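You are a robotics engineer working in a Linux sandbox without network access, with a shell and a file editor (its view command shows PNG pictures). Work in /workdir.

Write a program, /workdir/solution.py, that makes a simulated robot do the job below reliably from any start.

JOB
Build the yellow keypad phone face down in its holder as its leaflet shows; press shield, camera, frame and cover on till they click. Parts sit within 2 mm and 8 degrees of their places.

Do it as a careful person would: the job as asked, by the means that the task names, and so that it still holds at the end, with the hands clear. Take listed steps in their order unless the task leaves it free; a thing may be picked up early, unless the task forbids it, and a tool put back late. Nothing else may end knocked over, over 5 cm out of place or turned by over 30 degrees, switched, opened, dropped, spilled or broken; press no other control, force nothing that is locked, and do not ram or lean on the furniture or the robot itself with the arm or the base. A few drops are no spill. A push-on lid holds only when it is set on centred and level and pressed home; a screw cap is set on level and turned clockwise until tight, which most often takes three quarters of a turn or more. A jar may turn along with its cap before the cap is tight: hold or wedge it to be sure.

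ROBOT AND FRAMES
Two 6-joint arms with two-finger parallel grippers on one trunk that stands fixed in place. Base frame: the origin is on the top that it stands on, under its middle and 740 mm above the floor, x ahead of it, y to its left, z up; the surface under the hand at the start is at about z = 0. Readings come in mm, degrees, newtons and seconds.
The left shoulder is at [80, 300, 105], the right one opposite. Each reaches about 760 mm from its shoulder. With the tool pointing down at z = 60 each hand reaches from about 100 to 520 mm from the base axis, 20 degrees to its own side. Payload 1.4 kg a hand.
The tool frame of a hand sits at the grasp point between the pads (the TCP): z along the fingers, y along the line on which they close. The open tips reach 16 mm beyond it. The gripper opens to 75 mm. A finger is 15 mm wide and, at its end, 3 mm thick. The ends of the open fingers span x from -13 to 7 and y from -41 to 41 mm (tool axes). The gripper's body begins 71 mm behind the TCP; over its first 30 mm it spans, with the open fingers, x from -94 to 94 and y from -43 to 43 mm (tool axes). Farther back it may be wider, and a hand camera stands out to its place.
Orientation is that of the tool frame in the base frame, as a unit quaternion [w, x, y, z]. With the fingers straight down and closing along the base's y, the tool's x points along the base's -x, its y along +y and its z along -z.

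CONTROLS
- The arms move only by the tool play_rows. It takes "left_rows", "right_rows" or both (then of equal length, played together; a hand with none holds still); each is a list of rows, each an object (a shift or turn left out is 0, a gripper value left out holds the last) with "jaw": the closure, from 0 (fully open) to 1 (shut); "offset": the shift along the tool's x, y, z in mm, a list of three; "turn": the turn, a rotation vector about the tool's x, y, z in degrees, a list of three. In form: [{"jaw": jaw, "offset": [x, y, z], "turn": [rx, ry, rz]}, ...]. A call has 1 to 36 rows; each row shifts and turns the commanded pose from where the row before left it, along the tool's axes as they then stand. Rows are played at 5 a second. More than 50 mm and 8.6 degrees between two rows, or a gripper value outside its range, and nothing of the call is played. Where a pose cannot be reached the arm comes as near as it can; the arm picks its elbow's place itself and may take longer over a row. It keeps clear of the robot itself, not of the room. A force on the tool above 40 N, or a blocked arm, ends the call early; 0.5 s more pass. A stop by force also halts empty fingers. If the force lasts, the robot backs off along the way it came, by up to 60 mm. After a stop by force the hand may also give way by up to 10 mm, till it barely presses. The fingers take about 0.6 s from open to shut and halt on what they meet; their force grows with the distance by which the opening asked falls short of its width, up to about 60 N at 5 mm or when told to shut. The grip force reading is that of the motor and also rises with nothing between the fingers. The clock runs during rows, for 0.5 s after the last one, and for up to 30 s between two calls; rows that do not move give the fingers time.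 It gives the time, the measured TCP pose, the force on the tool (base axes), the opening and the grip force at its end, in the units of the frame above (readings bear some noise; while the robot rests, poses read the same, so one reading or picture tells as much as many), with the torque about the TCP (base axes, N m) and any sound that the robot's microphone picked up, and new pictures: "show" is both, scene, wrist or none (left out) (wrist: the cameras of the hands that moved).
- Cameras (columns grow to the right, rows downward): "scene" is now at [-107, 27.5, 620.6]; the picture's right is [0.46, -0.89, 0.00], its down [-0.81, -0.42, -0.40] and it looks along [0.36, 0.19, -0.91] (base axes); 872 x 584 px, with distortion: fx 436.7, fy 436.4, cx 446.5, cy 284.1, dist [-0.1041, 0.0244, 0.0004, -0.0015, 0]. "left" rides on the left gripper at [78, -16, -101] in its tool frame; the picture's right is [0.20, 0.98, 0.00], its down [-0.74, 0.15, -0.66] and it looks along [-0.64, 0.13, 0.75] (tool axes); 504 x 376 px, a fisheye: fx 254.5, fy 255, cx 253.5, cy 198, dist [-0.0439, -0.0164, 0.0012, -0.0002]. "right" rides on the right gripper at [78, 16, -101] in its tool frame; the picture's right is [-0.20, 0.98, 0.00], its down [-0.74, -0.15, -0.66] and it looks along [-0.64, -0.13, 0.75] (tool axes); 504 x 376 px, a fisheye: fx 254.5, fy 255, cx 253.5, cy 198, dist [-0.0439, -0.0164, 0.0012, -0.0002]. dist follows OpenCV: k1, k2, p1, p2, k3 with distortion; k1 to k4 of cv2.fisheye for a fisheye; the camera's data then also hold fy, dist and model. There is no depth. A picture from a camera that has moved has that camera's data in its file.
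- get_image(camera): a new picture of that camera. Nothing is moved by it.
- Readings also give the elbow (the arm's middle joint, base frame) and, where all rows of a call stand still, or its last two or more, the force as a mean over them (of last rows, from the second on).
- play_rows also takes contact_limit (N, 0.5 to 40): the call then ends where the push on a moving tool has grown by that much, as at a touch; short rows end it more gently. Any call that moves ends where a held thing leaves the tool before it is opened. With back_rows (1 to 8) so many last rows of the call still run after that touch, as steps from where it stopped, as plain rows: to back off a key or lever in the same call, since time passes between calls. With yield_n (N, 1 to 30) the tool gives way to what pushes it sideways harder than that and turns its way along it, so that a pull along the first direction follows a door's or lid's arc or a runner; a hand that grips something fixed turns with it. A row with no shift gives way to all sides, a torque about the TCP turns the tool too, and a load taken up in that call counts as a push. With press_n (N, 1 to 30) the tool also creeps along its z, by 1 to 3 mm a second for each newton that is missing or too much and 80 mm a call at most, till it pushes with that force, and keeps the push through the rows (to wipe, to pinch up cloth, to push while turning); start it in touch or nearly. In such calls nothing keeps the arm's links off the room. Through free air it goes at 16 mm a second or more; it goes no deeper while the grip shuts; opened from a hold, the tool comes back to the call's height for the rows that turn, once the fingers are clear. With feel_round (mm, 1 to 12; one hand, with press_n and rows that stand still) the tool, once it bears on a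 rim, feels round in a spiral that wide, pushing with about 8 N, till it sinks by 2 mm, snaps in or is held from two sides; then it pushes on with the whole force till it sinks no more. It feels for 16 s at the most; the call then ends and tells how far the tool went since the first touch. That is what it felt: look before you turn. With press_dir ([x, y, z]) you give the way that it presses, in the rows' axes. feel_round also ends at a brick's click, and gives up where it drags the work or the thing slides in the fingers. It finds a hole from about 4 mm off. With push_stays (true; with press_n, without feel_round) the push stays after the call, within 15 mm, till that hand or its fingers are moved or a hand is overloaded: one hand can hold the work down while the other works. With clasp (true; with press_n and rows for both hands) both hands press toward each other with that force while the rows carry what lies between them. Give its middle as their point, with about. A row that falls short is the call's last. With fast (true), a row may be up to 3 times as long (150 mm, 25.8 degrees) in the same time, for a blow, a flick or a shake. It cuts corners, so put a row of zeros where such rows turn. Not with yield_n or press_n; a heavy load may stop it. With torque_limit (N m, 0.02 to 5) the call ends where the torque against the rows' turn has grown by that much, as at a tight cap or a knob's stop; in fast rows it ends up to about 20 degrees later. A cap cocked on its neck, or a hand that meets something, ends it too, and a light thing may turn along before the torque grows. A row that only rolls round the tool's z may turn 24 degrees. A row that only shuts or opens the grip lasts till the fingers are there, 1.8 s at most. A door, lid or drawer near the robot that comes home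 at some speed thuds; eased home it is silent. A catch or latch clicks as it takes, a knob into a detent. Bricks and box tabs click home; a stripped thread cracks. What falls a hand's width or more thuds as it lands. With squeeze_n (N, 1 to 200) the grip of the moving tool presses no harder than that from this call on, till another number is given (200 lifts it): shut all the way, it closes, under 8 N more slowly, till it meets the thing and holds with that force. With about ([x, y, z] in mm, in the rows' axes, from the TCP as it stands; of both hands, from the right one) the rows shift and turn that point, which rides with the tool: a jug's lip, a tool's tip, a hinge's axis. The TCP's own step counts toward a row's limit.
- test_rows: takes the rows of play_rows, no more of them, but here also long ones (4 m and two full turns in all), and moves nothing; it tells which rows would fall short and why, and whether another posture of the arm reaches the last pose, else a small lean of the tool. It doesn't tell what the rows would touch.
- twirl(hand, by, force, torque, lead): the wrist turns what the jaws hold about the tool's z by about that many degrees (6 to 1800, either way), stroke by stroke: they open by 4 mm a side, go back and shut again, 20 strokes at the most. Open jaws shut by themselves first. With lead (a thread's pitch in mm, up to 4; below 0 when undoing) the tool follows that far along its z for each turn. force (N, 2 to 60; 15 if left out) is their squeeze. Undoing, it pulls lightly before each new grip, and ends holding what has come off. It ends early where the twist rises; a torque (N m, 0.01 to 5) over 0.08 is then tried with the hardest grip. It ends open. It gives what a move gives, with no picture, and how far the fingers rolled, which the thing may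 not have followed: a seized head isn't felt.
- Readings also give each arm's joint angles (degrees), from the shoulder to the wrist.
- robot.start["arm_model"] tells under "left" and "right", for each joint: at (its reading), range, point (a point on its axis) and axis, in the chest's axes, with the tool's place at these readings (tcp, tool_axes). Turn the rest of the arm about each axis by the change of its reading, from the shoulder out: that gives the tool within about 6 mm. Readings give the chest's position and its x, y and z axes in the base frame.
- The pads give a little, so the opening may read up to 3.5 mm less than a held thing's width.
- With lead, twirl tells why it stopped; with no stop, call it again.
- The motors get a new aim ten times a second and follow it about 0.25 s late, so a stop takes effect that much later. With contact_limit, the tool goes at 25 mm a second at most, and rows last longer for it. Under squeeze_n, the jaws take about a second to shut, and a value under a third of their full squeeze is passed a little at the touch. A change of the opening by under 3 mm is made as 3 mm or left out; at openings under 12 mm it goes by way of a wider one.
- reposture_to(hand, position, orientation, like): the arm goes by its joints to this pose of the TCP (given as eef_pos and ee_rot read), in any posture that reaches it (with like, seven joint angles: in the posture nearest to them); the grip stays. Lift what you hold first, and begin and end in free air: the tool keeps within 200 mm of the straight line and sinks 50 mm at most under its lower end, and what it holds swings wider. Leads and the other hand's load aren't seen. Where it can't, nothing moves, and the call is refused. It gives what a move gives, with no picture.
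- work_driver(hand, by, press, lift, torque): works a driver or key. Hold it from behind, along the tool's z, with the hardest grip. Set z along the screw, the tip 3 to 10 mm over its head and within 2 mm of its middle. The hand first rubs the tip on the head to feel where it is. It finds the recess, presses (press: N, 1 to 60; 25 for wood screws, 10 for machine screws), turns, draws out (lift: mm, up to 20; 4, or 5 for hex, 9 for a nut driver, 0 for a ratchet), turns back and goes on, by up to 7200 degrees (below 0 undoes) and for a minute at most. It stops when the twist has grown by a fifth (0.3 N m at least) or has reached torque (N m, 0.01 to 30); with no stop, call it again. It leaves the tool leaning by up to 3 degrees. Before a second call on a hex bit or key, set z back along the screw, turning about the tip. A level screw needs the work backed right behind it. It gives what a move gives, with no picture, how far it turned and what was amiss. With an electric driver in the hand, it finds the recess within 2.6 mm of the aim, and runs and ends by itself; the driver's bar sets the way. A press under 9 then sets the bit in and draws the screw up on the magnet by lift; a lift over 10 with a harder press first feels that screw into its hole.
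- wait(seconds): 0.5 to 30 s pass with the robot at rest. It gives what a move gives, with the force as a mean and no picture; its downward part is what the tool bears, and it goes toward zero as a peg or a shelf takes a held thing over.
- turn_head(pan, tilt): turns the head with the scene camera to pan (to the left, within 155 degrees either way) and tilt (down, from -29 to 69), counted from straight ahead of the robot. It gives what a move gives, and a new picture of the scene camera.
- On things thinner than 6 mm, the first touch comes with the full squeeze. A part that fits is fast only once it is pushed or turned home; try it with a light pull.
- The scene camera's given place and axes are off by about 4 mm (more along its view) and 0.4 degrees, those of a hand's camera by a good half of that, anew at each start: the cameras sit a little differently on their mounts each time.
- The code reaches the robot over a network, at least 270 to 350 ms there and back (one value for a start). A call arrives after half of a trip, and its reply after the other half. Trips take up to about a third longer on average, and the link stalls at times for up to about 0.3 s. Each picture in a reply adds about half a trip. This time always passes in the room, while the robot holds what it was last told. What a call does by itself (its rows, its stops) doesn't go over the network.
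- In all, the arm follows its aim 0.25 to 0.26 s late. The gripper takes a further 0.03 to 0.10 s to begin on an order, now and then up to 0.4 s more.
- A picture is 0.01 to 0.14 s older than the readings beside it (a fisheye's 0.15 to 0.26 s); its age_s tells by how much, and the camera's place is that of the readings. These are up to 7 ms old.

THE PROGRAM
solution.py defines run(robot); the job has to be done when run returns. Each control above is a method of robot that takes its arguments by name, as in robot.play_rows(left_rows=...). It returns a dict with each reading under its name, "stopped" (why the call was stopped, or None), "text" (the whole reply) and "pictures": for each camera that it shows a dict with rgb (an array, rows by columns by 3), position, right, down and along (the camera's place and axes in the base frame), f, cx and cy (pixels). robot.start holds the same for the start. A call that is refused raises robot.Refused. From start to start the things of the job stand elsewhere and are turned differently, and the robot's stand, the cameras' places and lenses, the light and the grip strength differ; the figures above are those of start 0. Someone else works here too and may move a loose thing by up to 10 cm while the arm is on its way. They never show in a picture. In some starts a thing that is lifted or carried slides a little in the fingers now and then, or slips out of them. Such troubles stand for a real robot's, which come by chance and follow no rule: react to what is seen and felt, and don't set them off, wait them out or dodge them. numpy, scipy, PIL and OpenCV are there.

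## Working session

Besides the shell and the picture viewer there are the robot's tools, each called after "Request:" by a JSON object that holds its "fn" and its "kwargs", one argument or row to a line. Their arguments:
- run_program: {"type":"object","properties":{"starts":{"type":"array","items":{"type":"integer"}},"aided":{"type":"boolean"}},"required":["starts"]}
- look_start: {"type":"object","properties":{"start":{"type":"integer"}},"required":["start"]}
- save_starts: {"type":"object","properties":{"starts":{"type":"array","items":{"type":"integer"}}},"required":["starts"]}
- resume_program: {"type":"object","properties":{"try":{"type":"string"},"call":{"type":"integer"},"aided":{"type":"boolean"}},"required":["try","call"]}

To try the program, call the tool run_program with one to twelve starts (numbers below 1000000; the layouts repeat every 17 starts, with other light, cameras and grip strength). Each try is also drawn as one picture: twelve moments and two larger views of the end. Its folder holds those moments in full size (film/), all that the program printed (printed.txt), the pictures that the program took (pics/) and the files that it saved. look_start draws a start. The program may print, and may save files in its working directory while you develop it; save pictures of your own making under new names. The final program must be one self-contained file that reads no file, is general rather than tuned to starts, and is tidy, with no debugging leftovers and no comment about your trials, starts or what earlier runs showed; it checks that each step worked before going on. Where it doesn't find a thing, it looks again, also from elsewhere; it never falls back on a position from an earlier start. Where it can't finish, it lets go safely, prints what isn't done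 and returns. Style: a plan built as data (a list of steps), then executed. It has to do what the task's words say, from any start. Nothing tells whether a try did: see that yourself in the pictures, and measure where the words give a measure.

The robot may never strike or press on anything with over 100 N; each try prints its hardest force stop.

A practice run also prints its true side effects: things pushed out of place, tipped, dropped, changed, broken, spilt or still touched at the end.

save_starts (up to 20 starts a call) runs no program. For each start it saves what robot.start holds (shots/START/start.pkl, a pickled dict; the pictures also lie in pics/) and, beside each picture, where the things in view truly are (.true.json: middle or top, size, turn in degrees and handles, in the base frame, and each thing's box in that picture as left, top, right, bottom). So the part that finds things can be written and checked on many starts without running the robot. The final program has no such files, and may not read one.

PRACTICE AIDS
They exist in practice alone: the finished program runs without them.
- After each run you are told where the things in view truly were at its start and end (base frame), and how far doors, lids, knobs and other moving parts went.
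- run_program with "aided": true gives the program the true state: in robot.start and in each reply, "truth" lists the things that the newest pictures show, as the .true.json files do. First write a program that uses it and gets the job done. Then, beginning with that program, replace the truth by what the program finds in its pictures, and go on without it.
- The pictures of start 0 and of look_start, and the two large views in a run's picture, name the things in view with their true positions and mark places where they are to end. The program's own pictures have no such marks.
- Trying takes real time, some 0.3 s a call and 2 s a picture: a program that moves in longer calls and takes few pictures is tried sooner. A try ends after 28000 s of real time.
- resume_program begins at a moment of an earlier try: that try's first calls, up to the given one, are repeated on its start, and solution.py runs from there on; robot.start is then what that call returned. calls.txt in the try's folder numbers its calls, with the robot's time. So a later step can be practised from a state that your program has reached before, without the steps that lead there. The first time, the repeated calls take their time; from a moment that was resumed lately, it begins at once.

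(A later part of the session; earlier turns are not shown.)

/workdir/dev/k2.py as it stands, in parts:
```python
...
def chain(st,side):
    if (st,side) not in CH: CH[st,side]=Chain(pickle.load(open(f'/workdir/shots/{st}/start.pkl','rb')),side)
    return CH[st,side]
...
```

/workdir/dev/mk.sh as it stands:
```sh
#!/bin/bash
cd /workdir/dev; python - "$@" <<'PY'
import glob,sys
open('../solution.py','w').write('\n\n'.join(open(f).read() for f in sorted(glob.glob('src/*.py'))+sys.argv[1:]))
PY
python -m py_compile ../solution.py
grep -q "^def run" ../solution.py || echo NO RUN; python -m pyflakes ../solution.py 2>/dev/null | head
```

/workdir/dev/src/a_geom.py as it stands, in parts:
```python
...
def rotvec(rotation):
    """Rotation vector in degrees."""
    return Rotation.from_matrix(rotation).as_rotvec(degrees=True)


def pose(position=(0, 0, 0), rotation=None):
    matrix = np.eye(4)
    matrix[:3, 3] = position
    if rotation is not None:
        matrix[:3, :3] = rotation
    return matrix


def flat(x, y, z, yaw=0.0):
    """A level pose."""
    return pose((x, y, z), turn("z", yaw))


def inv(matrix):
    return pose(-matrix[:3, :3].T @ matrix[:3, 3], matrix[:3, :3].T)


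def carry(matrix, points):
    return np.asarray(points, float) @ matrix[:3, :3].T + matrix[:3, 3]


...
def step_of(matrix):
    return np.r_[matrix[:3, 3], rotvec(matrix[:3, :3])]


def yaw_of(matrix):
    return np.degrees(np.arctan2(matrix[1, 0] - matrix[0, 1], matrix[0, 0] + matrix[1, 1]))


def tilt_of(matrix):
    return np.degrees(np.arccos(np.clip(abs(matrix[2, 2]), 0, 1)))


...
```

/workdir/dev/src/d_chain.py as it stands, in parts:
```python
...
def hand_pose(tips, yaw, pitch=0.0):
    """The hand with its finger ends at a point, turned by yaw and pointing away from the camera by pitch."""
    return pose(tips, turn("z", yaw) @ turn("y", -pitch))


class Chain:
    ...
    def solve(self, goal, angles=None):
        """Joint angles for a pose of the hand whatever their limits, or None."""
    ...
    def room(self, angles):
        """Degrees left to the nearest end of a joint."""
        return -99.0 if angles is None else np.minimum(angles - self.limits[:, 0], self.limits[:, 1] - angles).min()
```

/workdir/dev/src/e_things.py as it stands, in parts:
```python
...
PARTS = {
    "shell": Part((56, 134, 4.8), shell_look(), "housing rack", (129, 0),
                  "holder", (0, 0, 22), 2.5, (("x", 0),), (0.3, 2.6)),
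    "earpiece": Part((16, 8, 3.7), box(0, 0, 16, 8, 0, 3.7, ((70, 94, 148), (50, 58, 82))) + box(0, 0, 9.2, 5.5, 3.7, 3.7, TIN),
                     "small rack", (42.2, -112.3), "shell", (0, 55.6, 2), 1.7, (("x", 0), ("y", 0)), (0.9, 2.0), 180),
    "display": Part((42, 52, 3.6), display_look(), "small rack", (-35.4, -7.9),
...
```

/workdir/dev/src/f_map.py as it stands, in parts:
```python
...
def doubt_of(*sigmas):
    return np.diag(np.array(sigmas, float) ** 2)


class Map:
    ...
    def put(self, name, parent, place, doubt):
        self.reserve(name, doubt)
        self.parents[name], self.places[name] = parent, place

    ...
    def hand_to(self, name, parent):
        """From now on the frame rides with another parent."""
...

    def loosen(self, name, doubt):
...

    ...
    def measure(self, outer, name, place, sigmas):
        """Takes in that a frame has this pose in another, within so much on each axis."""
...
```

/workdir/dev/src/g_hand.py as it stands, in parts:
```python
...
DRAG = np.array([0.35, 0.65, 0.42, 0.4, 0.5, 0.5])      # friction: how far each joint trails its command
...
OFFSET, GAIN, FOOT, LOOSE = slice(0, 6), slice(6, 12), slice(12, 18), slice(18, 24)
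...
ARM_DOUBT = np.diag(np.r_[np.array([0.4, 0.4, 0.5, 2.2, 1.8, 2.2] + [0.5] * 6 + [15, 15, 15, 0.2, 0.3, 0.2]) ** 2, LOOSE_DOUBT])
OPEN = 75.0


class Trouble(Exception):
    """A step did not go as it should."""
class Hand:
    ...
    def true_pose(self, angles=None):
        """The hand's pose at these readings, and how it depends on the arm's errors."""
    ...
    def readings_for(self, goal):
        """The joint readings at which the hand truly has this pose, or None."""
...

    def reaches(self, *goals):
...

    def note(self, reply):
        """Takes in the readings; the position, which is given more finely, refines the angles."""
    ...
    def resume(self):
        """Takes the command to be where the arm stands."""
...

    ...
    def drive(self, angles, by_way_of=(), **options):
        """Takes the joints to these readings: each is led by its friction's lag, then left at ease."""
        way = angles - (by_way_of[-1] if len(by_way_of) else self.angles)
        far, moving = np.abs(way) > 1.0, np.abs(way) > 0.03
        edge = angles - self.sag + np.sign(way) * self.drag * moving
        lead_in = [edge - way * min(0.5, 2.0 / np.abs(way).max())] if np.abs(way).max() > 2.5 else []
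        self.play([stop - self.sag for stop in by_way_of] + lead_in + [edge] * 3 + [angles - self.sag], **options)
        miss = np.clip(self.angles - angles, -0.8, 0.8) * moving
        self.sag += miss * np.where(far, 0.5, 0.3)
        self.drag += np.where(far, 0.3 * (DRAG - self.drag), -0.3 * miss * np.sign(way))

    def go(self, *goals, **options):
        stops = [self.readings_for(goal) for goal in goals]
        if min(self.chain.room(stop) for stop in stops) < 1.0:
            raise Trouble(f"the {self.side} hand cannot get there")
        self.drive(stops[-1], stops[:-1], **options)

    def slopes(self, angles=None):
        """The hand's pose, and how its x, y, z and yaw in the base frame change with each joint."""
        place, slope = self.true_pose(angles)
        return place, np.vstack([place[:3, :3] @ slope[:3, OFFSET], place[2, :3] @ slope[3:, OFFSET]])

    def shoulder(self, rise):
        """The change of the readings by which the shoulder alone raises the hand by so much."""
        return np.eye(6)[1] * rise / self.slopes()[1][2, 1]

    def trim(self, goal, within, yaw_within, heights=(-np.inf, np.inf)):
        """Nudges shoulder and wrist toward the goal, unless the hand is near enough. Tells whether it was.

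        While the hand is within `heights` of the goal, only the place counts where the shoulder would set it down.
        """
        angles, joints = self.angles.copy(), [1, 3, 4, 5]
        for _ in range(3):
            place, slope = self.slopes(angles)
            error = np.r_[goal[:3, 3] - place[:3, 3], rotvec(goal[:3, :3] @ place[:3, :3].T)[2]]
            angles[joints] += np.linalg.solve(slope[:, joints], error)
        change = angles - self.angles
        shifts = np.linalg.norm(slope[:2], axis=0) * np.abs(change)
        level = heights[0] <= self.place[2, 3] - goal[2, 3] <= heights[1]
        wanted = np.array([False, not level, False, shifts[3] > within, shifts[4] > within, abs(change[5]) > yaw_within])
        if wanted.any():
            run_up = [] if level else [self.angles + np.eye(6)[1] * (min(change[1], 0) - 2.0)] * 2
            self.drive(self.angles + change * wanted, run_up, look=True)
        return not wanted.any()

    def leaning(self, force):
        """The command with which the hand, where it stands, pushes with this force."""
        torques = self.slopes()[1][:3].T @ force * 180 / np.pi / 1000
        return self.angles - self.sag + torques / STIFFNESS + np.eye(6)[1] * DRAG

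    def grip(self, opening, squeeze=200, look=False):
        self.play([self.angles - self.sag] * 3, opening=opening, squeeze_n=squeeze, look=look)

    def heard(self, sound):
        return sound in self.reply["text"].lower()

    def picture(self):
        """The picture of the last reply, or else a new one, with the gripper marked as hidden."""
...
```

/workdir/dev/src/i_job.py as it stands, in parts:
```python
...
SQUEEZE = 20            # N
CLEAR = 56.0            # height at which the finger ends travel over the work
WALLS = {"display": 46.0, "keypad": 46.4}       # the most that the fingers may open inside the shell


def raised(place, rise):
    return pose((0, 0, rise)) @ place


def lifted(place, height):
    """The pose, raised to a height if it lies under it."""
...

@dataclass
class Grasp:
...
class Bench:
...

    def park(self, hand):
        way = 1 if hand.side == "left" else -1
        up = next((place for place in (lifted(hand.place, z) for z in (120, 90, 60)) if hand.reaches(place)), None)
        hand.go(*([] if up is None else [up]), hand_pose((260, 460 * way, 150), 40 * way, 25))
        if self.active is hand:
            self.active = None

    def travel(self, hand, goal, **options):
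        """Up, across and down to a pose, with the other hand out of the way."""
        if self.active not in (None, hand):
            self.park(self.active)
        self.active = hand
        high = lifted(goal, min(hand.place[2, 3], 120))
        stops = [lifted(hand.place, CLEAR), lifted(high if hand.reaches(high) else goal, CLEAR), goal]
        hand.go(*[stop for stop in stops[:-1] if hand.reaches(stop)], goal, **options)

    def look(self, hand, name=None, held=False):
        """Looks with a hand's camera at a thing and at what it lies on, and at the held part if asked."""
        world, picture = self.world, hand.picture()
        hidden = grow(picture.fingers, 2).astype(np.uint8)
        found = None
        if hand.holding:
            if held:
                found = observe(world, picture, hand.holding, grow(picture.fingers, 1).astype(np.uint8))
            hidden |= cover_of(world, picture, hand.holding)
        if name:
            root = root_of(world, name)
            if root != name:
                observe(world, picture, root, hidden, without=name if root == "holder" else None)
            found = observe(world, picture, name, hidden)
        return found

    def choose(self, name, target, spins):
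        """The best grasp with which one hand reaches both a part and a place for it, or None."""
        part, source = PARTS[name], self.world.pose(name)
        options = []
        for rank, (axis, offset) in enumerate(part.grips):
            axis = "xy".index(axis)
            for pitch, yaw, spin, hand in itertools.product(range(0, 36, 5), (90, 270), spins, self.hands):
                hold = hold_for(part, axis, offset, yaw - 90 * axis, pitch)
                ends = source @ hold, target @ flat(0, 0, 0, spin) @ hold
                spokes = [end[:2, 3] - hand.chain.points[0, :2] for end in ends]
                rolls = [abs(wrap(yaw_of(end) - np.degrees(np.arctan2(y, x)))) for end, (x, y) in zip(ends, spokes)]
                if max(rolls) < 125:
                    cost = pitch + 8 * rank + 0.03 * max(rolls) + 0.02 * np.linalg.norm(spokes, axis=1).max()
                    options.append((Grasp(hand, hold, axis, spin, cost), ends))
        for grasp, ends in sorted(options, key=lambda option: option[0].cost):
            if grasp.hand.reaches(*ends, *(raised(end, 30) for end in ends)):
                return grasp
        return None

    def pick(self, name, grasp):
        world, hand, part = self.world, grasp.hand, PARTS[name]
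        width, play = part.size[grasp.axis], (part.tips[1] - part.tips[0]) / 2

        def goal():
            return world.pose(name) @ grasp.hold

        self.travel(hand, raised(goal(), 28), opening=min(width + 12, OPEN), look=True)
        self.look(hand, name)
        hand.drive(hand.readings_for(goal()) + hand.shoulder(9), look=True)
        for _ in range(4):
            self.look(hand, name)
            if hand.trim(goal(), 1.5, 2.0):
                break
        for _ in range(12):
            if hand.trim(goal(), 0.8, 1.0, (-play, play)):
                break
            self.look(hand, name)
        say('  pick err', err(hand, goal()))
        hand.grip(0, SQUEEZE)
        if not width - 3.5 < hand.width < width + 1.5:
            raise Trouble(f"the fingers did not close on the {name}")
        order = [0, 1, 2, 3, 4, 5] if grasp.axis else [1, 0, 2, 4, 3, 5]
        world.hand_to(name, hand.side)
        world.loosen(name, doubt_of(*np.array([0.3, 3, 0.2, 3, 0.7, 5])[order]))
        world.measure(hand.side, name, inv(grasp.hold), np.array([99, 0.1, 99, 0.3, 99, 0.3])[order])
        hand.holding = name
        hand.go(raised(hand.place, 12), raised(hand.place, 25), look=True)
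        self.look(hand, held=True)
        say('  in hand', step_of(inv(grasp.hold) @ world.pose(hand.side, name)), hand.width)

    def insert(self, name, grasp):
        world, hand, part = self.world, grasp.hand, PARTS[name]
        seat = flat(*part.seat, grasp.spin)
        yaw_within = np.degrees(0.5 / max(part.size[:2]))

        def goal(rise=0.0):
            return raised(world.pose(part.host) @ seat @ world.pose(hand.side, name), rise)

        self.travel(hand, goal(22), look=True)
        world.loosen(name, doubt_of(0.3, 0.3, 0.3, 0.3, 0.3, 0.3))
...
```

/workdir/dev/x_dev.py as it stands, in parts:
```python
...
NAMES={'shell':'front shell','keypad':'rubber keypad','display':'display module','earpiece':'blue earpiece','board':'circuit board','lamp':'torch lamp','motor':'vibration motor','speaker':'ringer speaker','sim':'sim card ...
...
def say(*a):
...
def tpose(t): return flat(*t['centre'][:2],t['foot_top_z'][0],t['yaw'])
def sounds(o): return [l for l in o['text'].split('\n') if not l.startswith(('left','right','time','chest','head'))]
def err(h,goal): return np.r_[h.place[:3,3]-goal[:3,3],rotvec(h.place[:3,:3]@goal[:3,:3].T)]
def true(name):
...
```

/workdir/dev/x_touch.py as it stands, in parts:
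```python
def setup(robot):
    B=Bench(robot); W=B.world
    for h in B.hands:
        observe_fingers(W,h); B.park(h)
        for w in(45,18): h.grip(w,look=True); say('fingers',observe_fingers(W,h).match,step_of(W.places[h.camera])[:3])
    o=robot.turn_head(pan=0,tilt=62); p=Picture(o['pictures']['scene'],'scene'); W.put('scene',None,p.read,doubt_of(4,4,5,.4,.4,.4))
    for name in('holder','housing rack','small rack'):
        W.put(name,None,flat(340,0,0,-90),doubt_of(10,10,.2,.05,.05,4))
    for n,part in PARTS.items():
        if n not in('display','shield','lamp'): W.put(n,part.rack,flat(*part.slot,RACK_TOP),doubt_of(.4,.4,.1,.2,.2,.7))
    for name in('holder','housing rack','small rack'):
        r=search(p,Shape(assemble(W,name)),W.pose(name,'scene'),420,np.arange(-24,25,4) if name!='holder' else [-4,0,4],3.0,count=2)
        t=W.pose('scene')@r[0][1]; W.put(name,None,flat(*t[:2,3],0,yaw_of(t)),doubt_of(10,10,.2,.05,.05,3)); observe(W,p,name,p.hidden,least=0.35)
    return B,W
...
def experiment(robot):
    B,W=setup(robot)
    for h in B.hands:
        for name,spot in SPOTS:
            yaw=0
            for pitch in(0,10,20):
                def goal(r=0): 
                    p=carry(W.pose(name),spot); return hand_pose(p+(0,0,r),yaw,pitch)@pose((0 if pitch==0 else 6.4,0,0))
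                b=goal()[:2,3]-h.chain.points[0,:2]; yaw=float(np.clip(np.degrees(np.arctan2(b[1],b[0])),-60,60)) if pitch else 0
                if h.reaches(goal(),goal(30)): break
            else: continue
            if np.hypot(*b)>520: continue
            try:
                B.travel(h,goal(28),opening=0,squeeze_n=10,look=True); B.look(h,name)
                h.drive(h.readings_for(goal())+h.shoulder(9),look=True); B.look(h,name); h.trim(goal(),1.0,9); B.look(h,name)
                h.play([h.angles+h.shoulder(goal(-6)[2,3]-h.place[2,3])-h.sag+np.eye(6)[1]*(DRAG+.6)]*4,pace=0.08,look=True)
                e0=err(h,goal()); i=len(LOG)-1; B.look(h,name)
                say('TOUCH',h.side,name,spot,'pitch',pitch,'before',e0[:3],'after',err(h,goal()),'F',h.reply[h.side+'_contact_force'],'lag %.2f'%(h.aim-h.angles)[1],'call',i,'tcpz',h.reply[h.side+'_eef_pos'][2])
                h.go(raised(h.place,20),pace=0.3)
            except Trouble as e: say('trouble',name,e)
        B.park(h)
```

View /workdir/tmp/leaf.png

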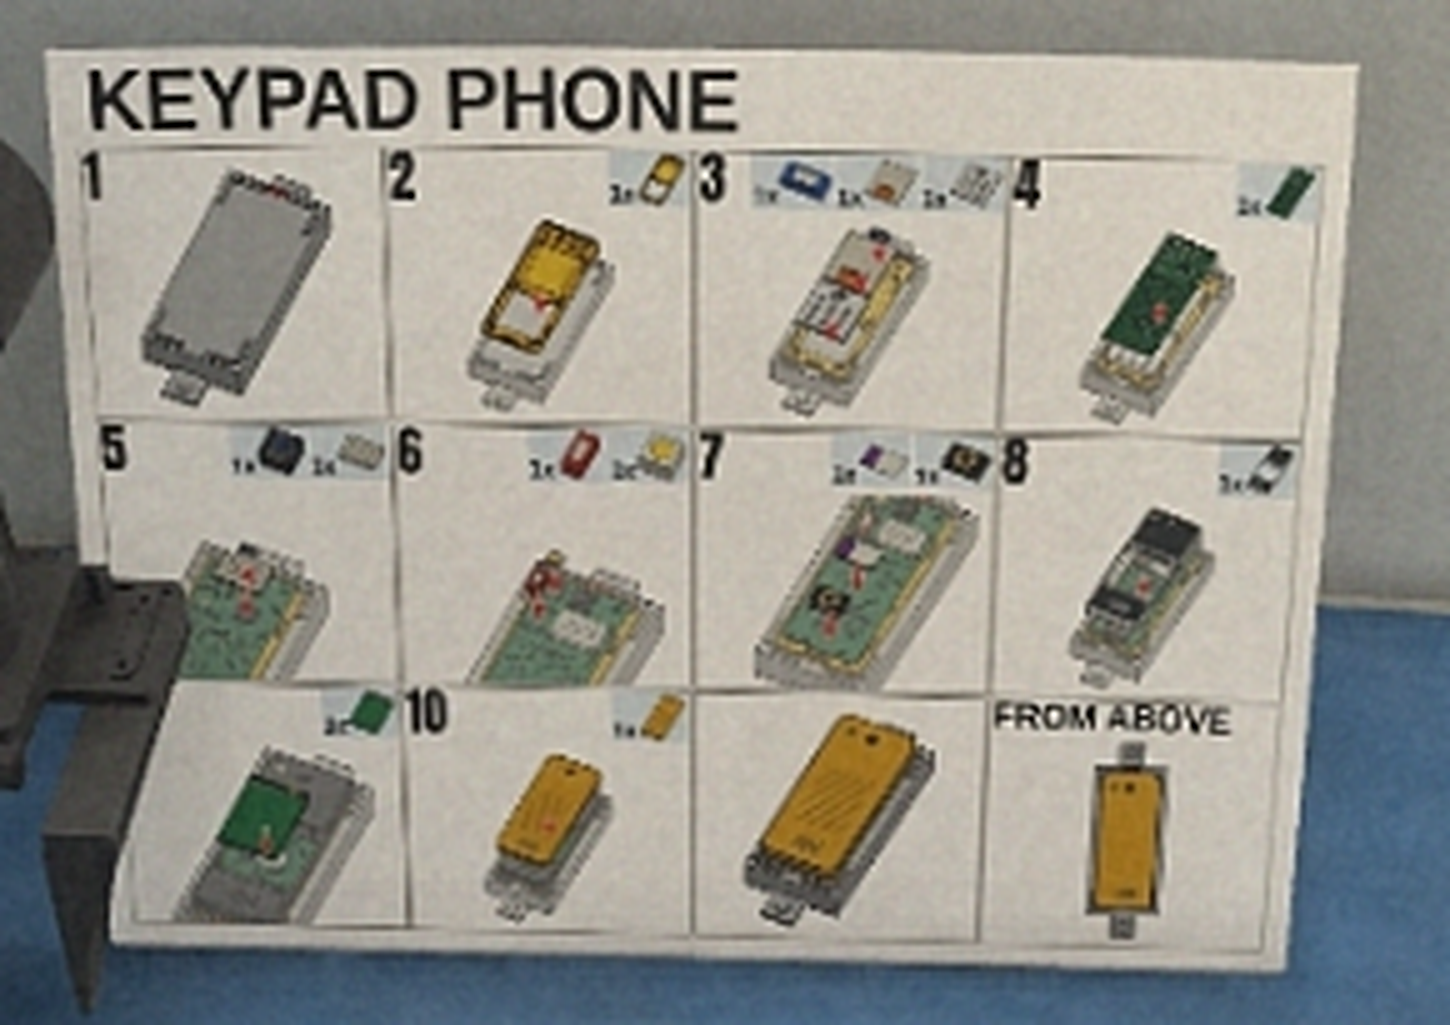

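```bash
cd /workdir/dev; python - <<'E'
def sub(f,a,b):
    s=open(f).read(); assert a in s,(f,a); open(f,'w').write(s.replace(a,b,1))
f='src/g_hand.py'
s=open(f).read()
i=s.index('    def go(self'); j=s.index('    def leaning(')
s=s[:i]+'''    def slopes(self, angles=None):
        """The hand's pose, and how its x, y, z and yaw in the base frame change with each joint."""
        place, slope = self.true_pose(angles)
        return place, np.vstack([place[:3, :3] @ slope[:3, OFFSET], place[2, :3] @ slope[3:, OFFSET]])

    def shoulder(self, rise, angles=None):
        """The change of the readings by which the shoulder alone raises the hand by so much."""
        return SHOULDER * rise / self.slopes(angles)[1][2, 1]

    def over(self, angles, rise):
        """The readings at which the hand stands higher by so much: straight up, or else by the shoulder alone."""
        straight = self.readings_for(raised(self.true_pose(angles)[0], rise))
        return straight if self.chain.room(straight) > 2.5 else angles + self.shoulder(rise, angles)

    def stance(self, goal):
        angles = self.readings_for(goal)
        if self.chain.room(angles) < 1.0:
            raise Trouble(f"the {self.side} hand cannot get there")
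        return angles

    def rise(self, height, **options):
        self.drive(self.angles + self.shoulder(height), **options)

    def sink(self, depth, **options):
        """Lowers the hand gently by so much, to bear with about 3 N on what it meets there."""
        self.play([self.angles - self.sag + self.shoulder(-depth) + SHOULDER * (DRAG + 0.6)] * 4, pace=0.08, **options)

    def trim(self, goal, within, yaw_within, heights=(-np.inf, np.inf)):
        """Nudges shoulder and wrist toward the goal, unless the hand is near enough. Tells whether it was.

        While the hand is within `heights` of the goal, only the place counts where the shoulder would set it down.
        """
        angles = self.angles.copy()
        for _ in range(3):
            place, slope = self.slopes(angles)
            error = np.r_[goal[:3, 3] - place[:3, 3], rotvec(goal[:3, :3] @ place[:3, :3].T)[2]]
            angles[FINE_JOINTS] += np.linalg.solve(slope[:, FINE_JOINTS], error)
        change = angles - self.angles
        shifts = np.linalg.norm(slope[:2], axis=0) * np.abs(change)
        level = heights[0] <= self.place[2, 3] - goal[2, 3] <= heights[1]
        wanted = np.array([False, not level, False, shifts[3] > within, shifts[4] > within, abs(change[5]) > yaw_within])
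        if wanted.any():
            run_up = [] if level else [self.angles + SHOULDER * (min(change[1], 0) - 2.0)] * 2
            self.drive(self.angles + change * wanted, run_up, look=True)
        return not wanted.any()

    def stir(self, centre, radii, twist, **options):
        """Leads the wrist round a command, one circle for each radius, twisting to and fro by so many degrees."""
        spokes = np.zeros((6, 4))
        spokes[FINE_JOINTS] = np.linalg.inv(self.slopes()[1][:, FINE_JOINTS])
        phases = np.arange(1, 8 * len(radii) + 1) * np.pi / 4
        sizes = np.repeat(radii, 8)
        steps = np.c_[sizes * np.cos(phases), sizes * np.sin(phases), 0 * sizes, twist * np.sin(1.6 * phases)]
        self.play(list(centre + steps @ spokes.T), **options)

    def ease(self):
        """The command that takes all sideways strain off the hand and keeps a light push downward."""
        return self.angles - self.sag + SHOULDER * (DRAG + 0.3)

'''+s[j:]
s=s.replace('OPEN = 75.0','OPEN = 75.0\nSHOULDER, FINE_JOINTS = np.eye(6)[1], [1, 3, 4, 5]')
s=s.replace('np.eye(6)[1] * DRAG','SHOULDER * DRAG')
s=s.replace('''        self.sag += miss * np.where(far, 0.5, 0.3)
        self.drag += np.where(far, 0.3 * (DRAG - self.drag), -0.3 * miss * np.sign(way))''','''        self.sag = np.clip(self.sag + miss * np.where(far, 0.5, 0.3), -0.8, 0.8)
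        self.drag = np.clip(self.drag + np.where(far, 0.3 * (DRAG - self.drag), -0.3 * miss * np.sign(way)), 0.1, 1.0)''')
s=s.replace('''    def grip(self, opening, squeeze=200, look=False):
        self.play([self.angles - self.sag] * 3,''','''    def grip(self, opening, squeeze=200, look=False, aim=None):
        self.play([self.angles - self.sag if aim is None else aim] * 3,''')
open(f,'w').write(s)
sub('src/a_geom.py','def inv(matrix):','''def raised(place, rise):
    return pose((0, 0, rise)) @ place


def inv(matrix):''')
f='src/i_job.py'
s=open(f).read()
i=s.index('def raised('); j=s.index('@dataclass')
s=s[:i]+s[j:]
i=s.index('    def park('); j=s.index('    def look(')
s=s[:i]+'''    def park(self, hand):
        way = 1 if hand.side == "left" else -1
        up = hand.over(hand.angles, max(0.0, 90 - hand.place[2, 3]))
        hand.drive(hand.stance(hand_pose((260, 460 * way, 150), 40 * way, 25)), [up])
        if self.active is hand:
            self.active = None

    def travel(self, hand, goal, rise, **options):
        """Up, across and down to some height over a pose, with the other hand out of the way."""
        if self.active not in (None, hand):
            self.park(self.active)
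        self.active, there, height = hand, hand.stance(goal), hand.place[2, 3]
        cruise = np.clip(height, CLEAR, 120)
        stops = [hand.over(hand.angles, max(0.0, CLEAR - height)), hand.over(there, max(rise, cruise - goal[2, 3]))]
        hand.drive(hand.over(there, rise), stops, **options)

    def touch(self, hand, name, spot):
        """Sets the shut fingers on a spot of a thing, which tells the map where their ends truly are."""
        def goal():
            return hand_pose(carry(self.world.pose(name), spot), 0)

        self.travel(hand, goal(), 28, opening=0, squeeze_n=10, look=True)
        self.look(hand, name)
        hand.drive(hand.stance(goal()) + hand.shoulder(7), look=True)
        self.look(hand, name)
        hand.sink(hand.place[2, 3] - goal()[2, 3] + 1.5, look=True)
        self.look(hand, name)
        say('  touch', err(hand, goal()), hand.reply[hand.side + '_contact_force'])
        place = self.world.pose(hand.side, name)
        if abs(place[2, 3] - spot[2]) < 1.6:
            self.world.measure(name, hand.side, raised(place, spot[2] - place[2, 3]), (99, 99, 0.1, 99, 99, 99))
        self.look(hand, name)
        say('  touch', err(hand, goal()), step_of(self.world.places[hand.camera])[:3])
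        hand.rise(12)

'''+s[j:]
s=s.replace("if grasp.hand.reaches(*ends, *(raised(end, 30) for end in ends)):","if grasp.hand.reaches(*ends):")
i=s.index('    def pick(')
s=s[:i]+'''    def pick(self, name, grasp):
        world, hand, part = self.world, grasp.hand, PARTS[name]
        width, play = part.size[grasp.axis], (part.tips[1] - part.tips[0]) / 2

        def goal():
            return world.pose(name) @ grasp.hold

        self.travel(hand, goal(), 28, opening=min(width + 12, OPEN), look=True)
        self.look(hand, name)
        hand.drive(hand.stance(goal()) + hand.shoulder(9), look=True)
        for _ in range(4):
            self.look(hand, name)
            if hand.trim(goal(), 1.5, 2.0):
                break
        for attempt in range(10):
            slack = play + 0.06 * max(attempt - 3, 0)
            if hand.trim(goal(), 0.8, 1.0, (-slack, slack)):
                break
            self.look(hand, name)
        say('  pick err', err(hand, goal()), attempt)
        hand.grip(0, SQUEEZE)
        if not width - 3.5 < hand.width < width + 1.5:
            raise Trouble(f"the fingers did not close on the {name}")
        order = [0, 1, 2, 3, 4, 5] if grasp.axis else [1, 0, 2, 4, 3, 5]
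        world.hand_to(name, hand.side)
        world.loosen(name, doubt_of(*np.array([0.3, 3, 0.2, 3, 0.7, 5])[order]))
        world.measure(hand.side, name, inv(grasp.hold), np.array([99, 0.1, 99, 0.3, 99, 0.3])[order])
        hand.holding = name
        hand.drive(hand.over(hand.angles, 25), [hand.angles + hand.shoulder(8)], look=True)
        self.look(hand, held=True)
        say('  in hand', step_of(inv(grasp.hold) @ world.pose(hand.side, name)), hand.width)

    def insert(self, name, grasp, wrong=(0, 0, 0), mode='stir'):
        world, hand, part = self.world, grasp.hand, PARTS[name]
        seat = flat(*part.seat, grasp.spin)
        yaw_within = np.degrees(0.6 / max(part.size[:2]))

        def goal(rise=0.0):
            return raised(world.pose(part.host) @ seat @ world.pose(hand.side, name), rise)

        def lie():
            return step_of(inv(seat) @ world.pose(name, part.host))

        self.travel(hand, goal(), 22, look=True)
        world.loosen(name, doubt_of(0.3, 0.3, 0.3, 0.3, 0.3, 0.3))
        self.look(hand, part.host, held=True)
        say('  in hand', step_of(inv(grasp.hold) @ world.pose(hand.side, name)), hand.width, 'tips %.2f' % world.pose(hand.side, name)[2, 3])
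        hand.drive(hand.stance(goal(part.depth)) + hand.shoulder(9), look=True)
        self.look(hand, part.host)
        hand.drive(hand.stance(goal(part.depth)) + hand.shoulder(3.5), look=True)
        for attempt in range(8):
            self.look(hand, part.host)
            if hand.trim(pose(wrong) @ goal(part.depth), 0.3, yaw_within):
                break
        say('  lined', lie(), attempt, 'wrong', np.array(wrong))
        hand.sink(hand.place[2, 3] - goal()[2, 3], look=True)
        self.look(hand, part.host)
        say('  down ', lie(), hand.reply[hand.side + '_contact_force'], sounds(hand.reply))
        centre = hand.aim
        if mode == 'stir':
            for radii in ((2.5, 3.3), (4.1, 4.9), (5.7, 6.5), (7.3, 8.0)):
                hand.stir(centre, radii, 0.8, look=True)
                self.look(hand, part.host)
                say('  stir', radii[1], lie(), hand.reply[hand.side + '_contact_force'], sounds(hand.reply))
            hand.play([centre] * 3)
        else:
            hand.note(self.robot.play_rows(**{hand.side + '_rows': [{}] * 3}, press_n=6, feel_round=4, show='wrist'))
            hand.resume()
            self.look(hand, part.host)
            say('  feel ', lie(), hand.reply[hand.side + '_contact_force'], sounds(hand.reply), hand.reply['stopped'])
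        hand.play([hand.ease()] * 3, look=True)
        world.loosen(name, doubt_of(0.2, 0.2, 0.1, 0.5, 0.5, 0.5))
        self.look(hand, part.host, held=True)
        say('  eased', lie(), true(name))
        if name in ('frame', 'cover', 'shield'):
            hand.grip(0, 50, aim=hand.aim)
            for F in (8, 14, 20, 26, 32):
                hand.play([hand.leaning(np.array([0, 0, -F]))] * 4, pace=0.3)
                say('  press held', F, lie(), hand.reply[hand.side + '_contact_force'], sounds(hand.reply))
                if hand.heard('snap'):
                    break
            hand.play([hand.ease()] * 3, pace=0.3)
        if name == 'keypad':
            hand.grip(0, 200, aim=hand.aim)
            say('  hard', hand.width)
        hand.grip(WALLS.get(name, max(12.2, part.size[grasp.axis] + 3.5)), aim=hand.aim)
        say('  open', hand.width, lie(), sounds(hand.reply))
        hand.holding = None
        world.put(name, part.host, seat, doubt_of(0.8, 0.8, 0.5, 1, 1, 2))
        if part.host != "holder":
            world.loosen("shell", doubt_of(0.3, 0.3, 0, 0, 0, 0.2))
        hand.rise(12, pace=0.15)
        hand.rise(4, opening=min(OPEN, part.size[grasp.axis] + 30), look=True)
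        self.look(hand, name)
        say('RESULT', name, step_of(inv(seat) @ world.places[name]), true(name))
'''
s=s.replace('"display": 46.0, "keypad": 46.4','"display": 45.0, "keypad": 46.3')
open(f,'w').write(s)
s=open('x_touch.py').read(); open('x_setup.py','w').write(s[:s.index('SPOTS=')])
E
cat > x_one.py <<'E'
def experiment(robot):
    B,W=setup(robot); rng=np.random.default_rng(int(abs(W.pose('housing rack')[1,3])*100))
    mode='feel' if abs(W.pose('holder')[1,3]+80)<15 or FEEL(W) else 'stir'
    for h,name,spot in((B.hands[1],'battery',(0,0,5.3)),(B.hands[0],'board',(0,10,1.3))):
        if h.reaches(hand_pose(carry(W.pose(name),spot),0)): B.touch(h,name,spot)
    for name in ORDER:
        part=PARTS[name]; say('=====',name); loose=name in('display','shield','lamp')
        if name not in W.parents:
            t=TRUTH[NAMES[name]]; W.put(name,None,tpose(t),doubt_of(2,2,.3,.2,.2,2))
        g=B.choose(name,W.pose(part.host)@pose(part.seat),range(0,360,part.same) if loose else[0]); h=g.hand
        say(h.side,'axis',g.axis,'spin',g.spin,'pitch %.0f'%tilt_of(g.hold),'cost',g.cost)
        a=rng.uniform(0,6.28)
        B.pick(name,g); B.insert(name,g,(1.3*np.cos(a),1.3*np.sin(a),0),mode)
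        if name in('camera',):
            top=W.pose(name)@pose((0,0,3.9)); yaw=yaw_of(h.place)
            goal=lambda r:hand_pose(top[:3,3]+(0,0,r),yaw,tilt_of(g.hold))@pose((1 if tilt_of(g.hold)<3 else 6,0,0))
            h.drive(h.stance(goal(0))+h.shoulder(8),opening=0,squeeze_n=10,look=True); B.look(h,name); h.drive(h.stance(goal(0))+h.shoulder(3),look=True); B.look(h,name); h.trim(goal(0),.6,9)
            h.sink(h.place[2,3]-goal(0)[2,3]); say('  touch',err(h,goal(0)))
            for F in(8,14,20,26):
                aim=h.leaning(np.array([0,0,-F])); h.play([aim]*4,pace=0.3); say('  press',F,err(h,goal(0)),h.reply[h.side+'_contact_force'],sounds(h.reply))
                if h.heard('snap'): break
            h.play([h.ease()]*2,pace=.4); h.rise(12); h.rise(4,opening=40,look=True); B.look(h,name); say('RESULT',name,step_of(inv(flat(*part.seat,g.spin))@W.places[name]),true(name))
    B.park(B.active)
ORDER=list(PARTS)
def FEEL(W): return W.pose('housing rack')[0,3]<290 and abs(W.pose('holder')[1,3]+30)<15
E
./mk.sh x_dev.py x_setup.py x_one.py
```

```text
(no output)
```

Request:
{"fn": "run_program", "kwargs": {
  "starts": [9,3,7,13],
  "aided": true
}}

```text
start 9: the program ran to its end; ended at 151 s after 52 calls; force stops 0; side effects: none; picture: runs/015_start9/film.png
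truly, at the start (base frame, mm): front shell middle [411.0, 99.0, 18.0], turned -86.0 degrees; rubber keypad middle [174.0, -121.0, 16.0], turned -93.0 degrees; display module middle [224.0, 34.0, 2.0], turned -152.0 degrees; blue earpiece middle [149.0, -197.0, 15.0], turned -93.0 degrees; circuit board middle [405.0, 185.0, 15.0], turned -86.0 degrees; torch lamp middle [445.0, -80.0, 2.0], turned 87.0 degrees; vibration motor middle [299.0, -203.0, 16.0], turned -93.0 degrees; ringer speaker middle [338.0, -205.0, 15.0], turned -93.0 degrees; sim card middle [376.0, -207.0, 13.0], turned -93.0 degrees; green battery middle [342.0, -128.0, 16.0], turned -93.0 degrees; shield can middle [486.0, -42.0, 2.0], turned 74.0 degrees; square camera middle [224.0, -200.0, 15.0], turned -93.0 degrees; inner frame middle [398.0, 271.0, 18.0], turned -86.0 degrees; battery cover middle [392.0, 357.0, 17.0], turned -86.0 degrees; housing rack middle [402.0, 228.0, 7.0], turned -86.0 degrees; zoom lens middle [330.0, -372.0, 48.0], turned -90.0 degrees
truly, at the end (base frame, mm): front shell middle [345.0, -30.0, 27.0], turned -90.0 degrees; rubber keypad middle [174.0, -121.0, 16.0], turned -93.0 degrees; display module middle [224.0, 34.0, 2.0], turned -152.0 degrees; blue earpiece middle [314.0, -81.0, 2.0], turned 12.0 degrees; circuit board middle [405.0, 185.0, 15.0], turned -86.0 degrees; vibration motor middle [299.0, -203.0, 16.0], turned -93.0 degrees; ringer speaker middle [338.0, -205.0, 15.0], turned -93.0 degrees; sim card middle [376.0, -207.0, 13.0], turned -93.0 degrees; green battery middle [342.0, -128.0, 16.0], turned -93.0 degrees; shield can middle [486.0, -42.0, 2.0], turned 74.0 degrees; square camera middle [224.0, -200.0, 15.0], turned -93.0 degrees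; inner frame middle [398.0, 271.0, 18.0], turned -86.0 degrees; battery cover middle [392.0, 357.0, 17.0], turned -86.0 degrees; sim tray packet middle [305.0, 475.0, 14.0], turned -15.0 degrees; small parts rack middle [262.0, -160.0, 7.0], turned -93.0 degrees; keypad phone leaflet middle [619.0, -30.0, 133.0], turned -91.0 degrees
stop - self.sag for stop in by_way_of] + lead_in + [edge] * 3 + [angles - self.sag], **options)
    ~~~~~~~~~^^^^^^^^^^^^^^^^^^^^^^^^^^^^^^^^^^^^^^^^^^^^^^^^^^^^^^^^^^^^^^^^^^^^^^^^^^^^^^^^^^^^^^^^^^^^^^^^^
  File "solution.py", line 825, in play
    raise Trouble(f"the {self.side} arm stopped short: {self.reply['stopped'] or 'out of reach'}")
<run_path>.Trouble: the right arm stopped short: stopped in row 10 (right hand): the held thing left the tool; the commanded pose is now the measured one

start 3: the program ran to its end; ended at 724 s after 252 calls; force stops 0; side effects: none; picture: runs/015_start3/film.png
truly, at the start (base frame, mm): front shell middle [370.0, -18.0, 18.0], turned -88.0 degrees; rubber keypad middle [277.0, -243.0, 16.0], turned -91.0 degrees; display module middle [182.0, -55.0, 2.0], turned -36.0 degrees; blue earpiece middle [254.0, -319.0, 15.0], turned -91.0 degrees; circuit board middle [367.0, 68.0, 15.0], turned -88.0 degrees; torch lamp middle [205.0, -221.0, 2.0], turned -97.0 degrees; vibration motor middle [404.0, -321.0, 16.0], turned -91.0 degrees; ringer speaker middle [444.0, -322.0, 15.0], turned -91.0 degrees; sim card middle [482.0, -322.0, 13.0], turned -91.0 degrees; green battery middle [445.0, -245.0, 16.0], turned -91.0 degrees; shield can middle [211.0, -121.0, 2.0], turned -55.0 degrees; square camera middle [329.0, -320.0, 15.0], turned -91.0 degrees; inner frame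 middle [365.0, 154.0, 18.0], turned -88.0 degrees; battery cover middle [362.0, 240.0, 17.0], turned -88.0 degrees; small parts rack middle [367.0, -279.0, 7.0], turned -91.0 degrees; sim tray packet middle [305.0, 375.0, 14.0], turned -15.0 degrees
truly, at the end (base frame, mm): front shell middle [425.0, -203.0, 16.0], turned 110.0 degrees; rubber keypad middle [314.0, -134.0, 25.0], turned -88.0 degrees; display module middle [141.0, 12.0, 2.0], turned -36.0 degrees; blue earpiece middle [340.0, -201.0, 2.0], turned -29.0 degrees; circuit board middle [343.0, -134.0, 29.0], turned -90.0 degrees; vibration motor middle [374.0, -115.0, 30.0], turned -88.0 degrees; ringer speaker middle [444.0, -321.0, 15.0], turned -91.0 degrees; sim card middle [476.0, -322.0, 6.0], turned -93.0 degrees; green battery middle [445.0, -245.0, 16.0], turned -91.0 degrees; shield can middle [376.0, -141.0, 28.0], turned -88.0 degrees; square camera middle [396.0, -134.0, 27.0], turned -87.0 degrees; inner frame middle [365.0, 154.0, 18.0], turned -88.0 degrees; battery cover middle [362.0, 240.0, 17.0], turned -88.0 degrees; small parts rack middle [367.0, -279.0, 7.0], turned -91.0 degrees; solder paste middle [535.0, -465.0, 20.0], turned -90.0 degrees; sim tray packet middle [305.0, 375.0, 14.0], turned -15.0 degrees
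Traceback (most recent call last):
  File "solution.py", line 1229, in run
    try: experiment(robot)
         ~~~~~~~~~~^^^^^^^
  File "solution.py", line 1262, in experiment
    B.pick(name,g); B.insert(name,g,(1.3*np.cos(a),1.3*np.sin(a),0),mode)
    ~~~~~~^^^^^^^^
  File "solution.py", line 1117, in pick
    raise Trouble(f"the fingers did not close on the {name}")
<run_path>.Trouble: the fingers did not close on the sim

start 7: the program ran to its end; ended at 243 s after 76 calls; force stops 0; side effects: key ear is still touched; picture: runs/015_start7/film.png
truly, at the start (base frame, mm): front shell middle [302.0, 115.0, 18.0], turned -70.0 degrees; rubber keypad middle [275.0, -130.0, 16.0], turned -90.0 degrees; display module middle [180.0, -50.0, 2.0], turned 91.0 degrees; blue earpiece middle [253.0, -207.0, 15.0], turned -90.0 degrees; circuit board middle [273.0, 196.0, 15.0], turned -70.0 degrees; torch lamp middle [446.0, 8.0, 2.0], turned -40.0 degrees; vibration motor middle [403.0, -207.0, 16.0], turned -90.0 degrees; ringer speaker middle [443.0, -207.0, 15.0], turned -90.0 degrees; sim card middle [481.0, -207.0, 13.0], turned -90.0 degrees; green battery middle [443.0, -130.0, 16.0], turned -90.0 degrees; shield can middle [496.0, 28.0, 2.0], turned 4.0 degrees; square camera middle [328.0, -207.0, 15.0], turned -90.0 degrees; inner frame middle [244.0, 277.0, 18.0], turned -70.0 degrees; battery cover middle [215.0, 358.0, 17.0], turned -70.0 degrees; zoom lens middle [330.0, -372.0, 48.0], turned -90.0 degrees; clamp nut middle [315.0, -305.0, 12.0], turned -90.0 degrees
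truly, at the end (base frame, mm): front shell middle [236.0, -49.0, 20.0], turned 88.0 degrees; rubber keypad middle [275.0, -130.0, 16.0], turned -90.0 degrees; display module middle [185.0, -47.0, 2.0], turned 90.0 degrees; blue earpiece middle [181.0, -46.0, 9.0], turned 88.0 degrees; circuit board middle [273.0, 196.0, 15.0], turned -70.0 degrees; vibration motor middle [403.0, -207.0, 16.0], turned -90.0 degrees; ringer speaker middle [443.0, -207.0, 15.0], turned -90.0 degrees; sim card middle [481.0, -207.0, 13.0], turned -90.0 degrees; green battery middle [443.0, -130.0, 16.0], turned -90.0 degrees; shield can middle [496.0, 28.0, 2.0], turned 4.0 degrees; square camera middle [328.0, -207.0, 15.0], turned -90.0 degrees; inner frame middle [244.0, 277.0, 18.0], turned -70.0 degrees; battery cover middle [215.0, 358.0, 17.0], turned -70.0 degrees; sim tray packet middle [305.0, 475.0, 14.0], turned -15.0 degrees; small parts rack middle [365.0, -165.0, 7.0], turned -90.0 degrees; adapter ring middle [240.0, -298.0, 12.0], turned -90.0 degrees
Traceback (most recent call last):
  File "solution.py", line 1229, in run
    try: experiment(robot)
         ~~~~~~~~~~^^^^^^^
  File "solution.py", line 1262, in experiment
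    B.pick(name,g); B.insert(name,g,(1.3*np.cos(a),1.3*np.sin(a),0),mode)
    ~~~~~~^^^^^^^^
  File "solution.py", line 1117, in pick
    raise Trouble(f"the fingers did not close on the {name}")
<run_path>.Trouble: the fingers did not close on the display

start 13: the program ran to its end; ended at 195 s after 72 calls; force stops 0; side effects: none; picture: runs/015_start13/film.png
truly, at the start (base frame, mm): front shell middle [295.0, 268.0, 18.0], turned -86.0 degrees; rubber keypad middle [204.0, 52.0, 16.0], turned -86.0 degrees; display module middle [466.0, 289.0, 2.0], turned 165.0 degrees; blue earpiece middle [188.0, -27.0, 15.0], turned -86.0 degrees; circuit board middle [289.0, 353.0, 15.0], turned -86.0 degrees; torch lamp middle [290.0, 19.0, 8.0], turned -111.0 degrees; vibration motor middle [337.0, -17.0, 16.0], turned -86.0 degrees; ringer speaker middle [377.0, -14.0, 15.0], turned -86.0 degrees; sim card middle [415.0, -11.0, 13.0], turned -86.0 degrees; green battery middle [372.0, 63.0, 16.0], turned -86.0 degrees; shield can middle [406.0, -118.0, 2.0], turned 31.0 degrees; square camera middle [262.0, -22.0, 15.0], turned -86.0 degrees; inner frame middle [284.0, 439.0, 18.0], turned -86.0 degrees; battery cover middle [278.0, 525.0, 17.0], turned -86.0 degrees; screen bracket middle [425.0, -264.0, 9.0], turned -90.0 degrees; dimmer knob middle [365.0, -242.0, 9.0], turned -90.0 degrees
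truly, at the end (base frame, mm): front shell middle [445.0, 295.0, 8.0], turned 112.0 degrees; rubber keypad middle [204.0, 52.0, 16.0], turned -86.0 degrees; display module middle [483.0, 289.0, 2.0], turned 136.0 degrees; blue earpiece middle [388.0, 185.0, 24.0], turned -176.0 degrees; circuit board middle [289.0, 353.0, 15.0], turned -86.0 degrees; torch lamp middle [290.0, 19.0, 8.0], turned -111.0 degrees; vibration motor middle [337.0, -17.0, 16.0], turned -86.0 degrees; ringer speaker middle [377.0, -14.0, 15.0], turned -86.0 degrees; sim card middle [415.0, -11.0, 13.0], turned -86.0 degrees; green battery middle [372.0, 63.0, 16.0], turned -86.0 degrees; shield can middle [406.0, -118.0, 2.0], turned 31.0 degrees; square camera middle [262.0, -22.0, 15.0], turned -86.0 degrees; battery cover middle [278.0, 525.0, 17.0], turned -86.0 degrees; microscope base middle [330.0, -470.0, 20.0], turned -90.0 degrees; keypad phone leaflet middle [634.0, 200.0, 133.0], turned -90.0 degrees; housing rack middle [286.0, 396.0, 7.0], turned -86.0 degrees
Traceback (most recent call last):
  File "solution.py", line 1229, in run
    try: experiment(robot)
         ~~~~~~~~~~^^^^^^^
  File "solution.py", line 1262, in experiment
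    B.pick(name,g); B.insert(name,g,(1.3*np.cos(a),1.3*np.sin(a),0),mode)
    ~~~~~~^^^^^^^^
  File "solution.py", line 1117, in pick
    raise Trouble(f"the fingers did not close on the {name}")
<run_path>.Trouble: the fingers did not close on the display
```

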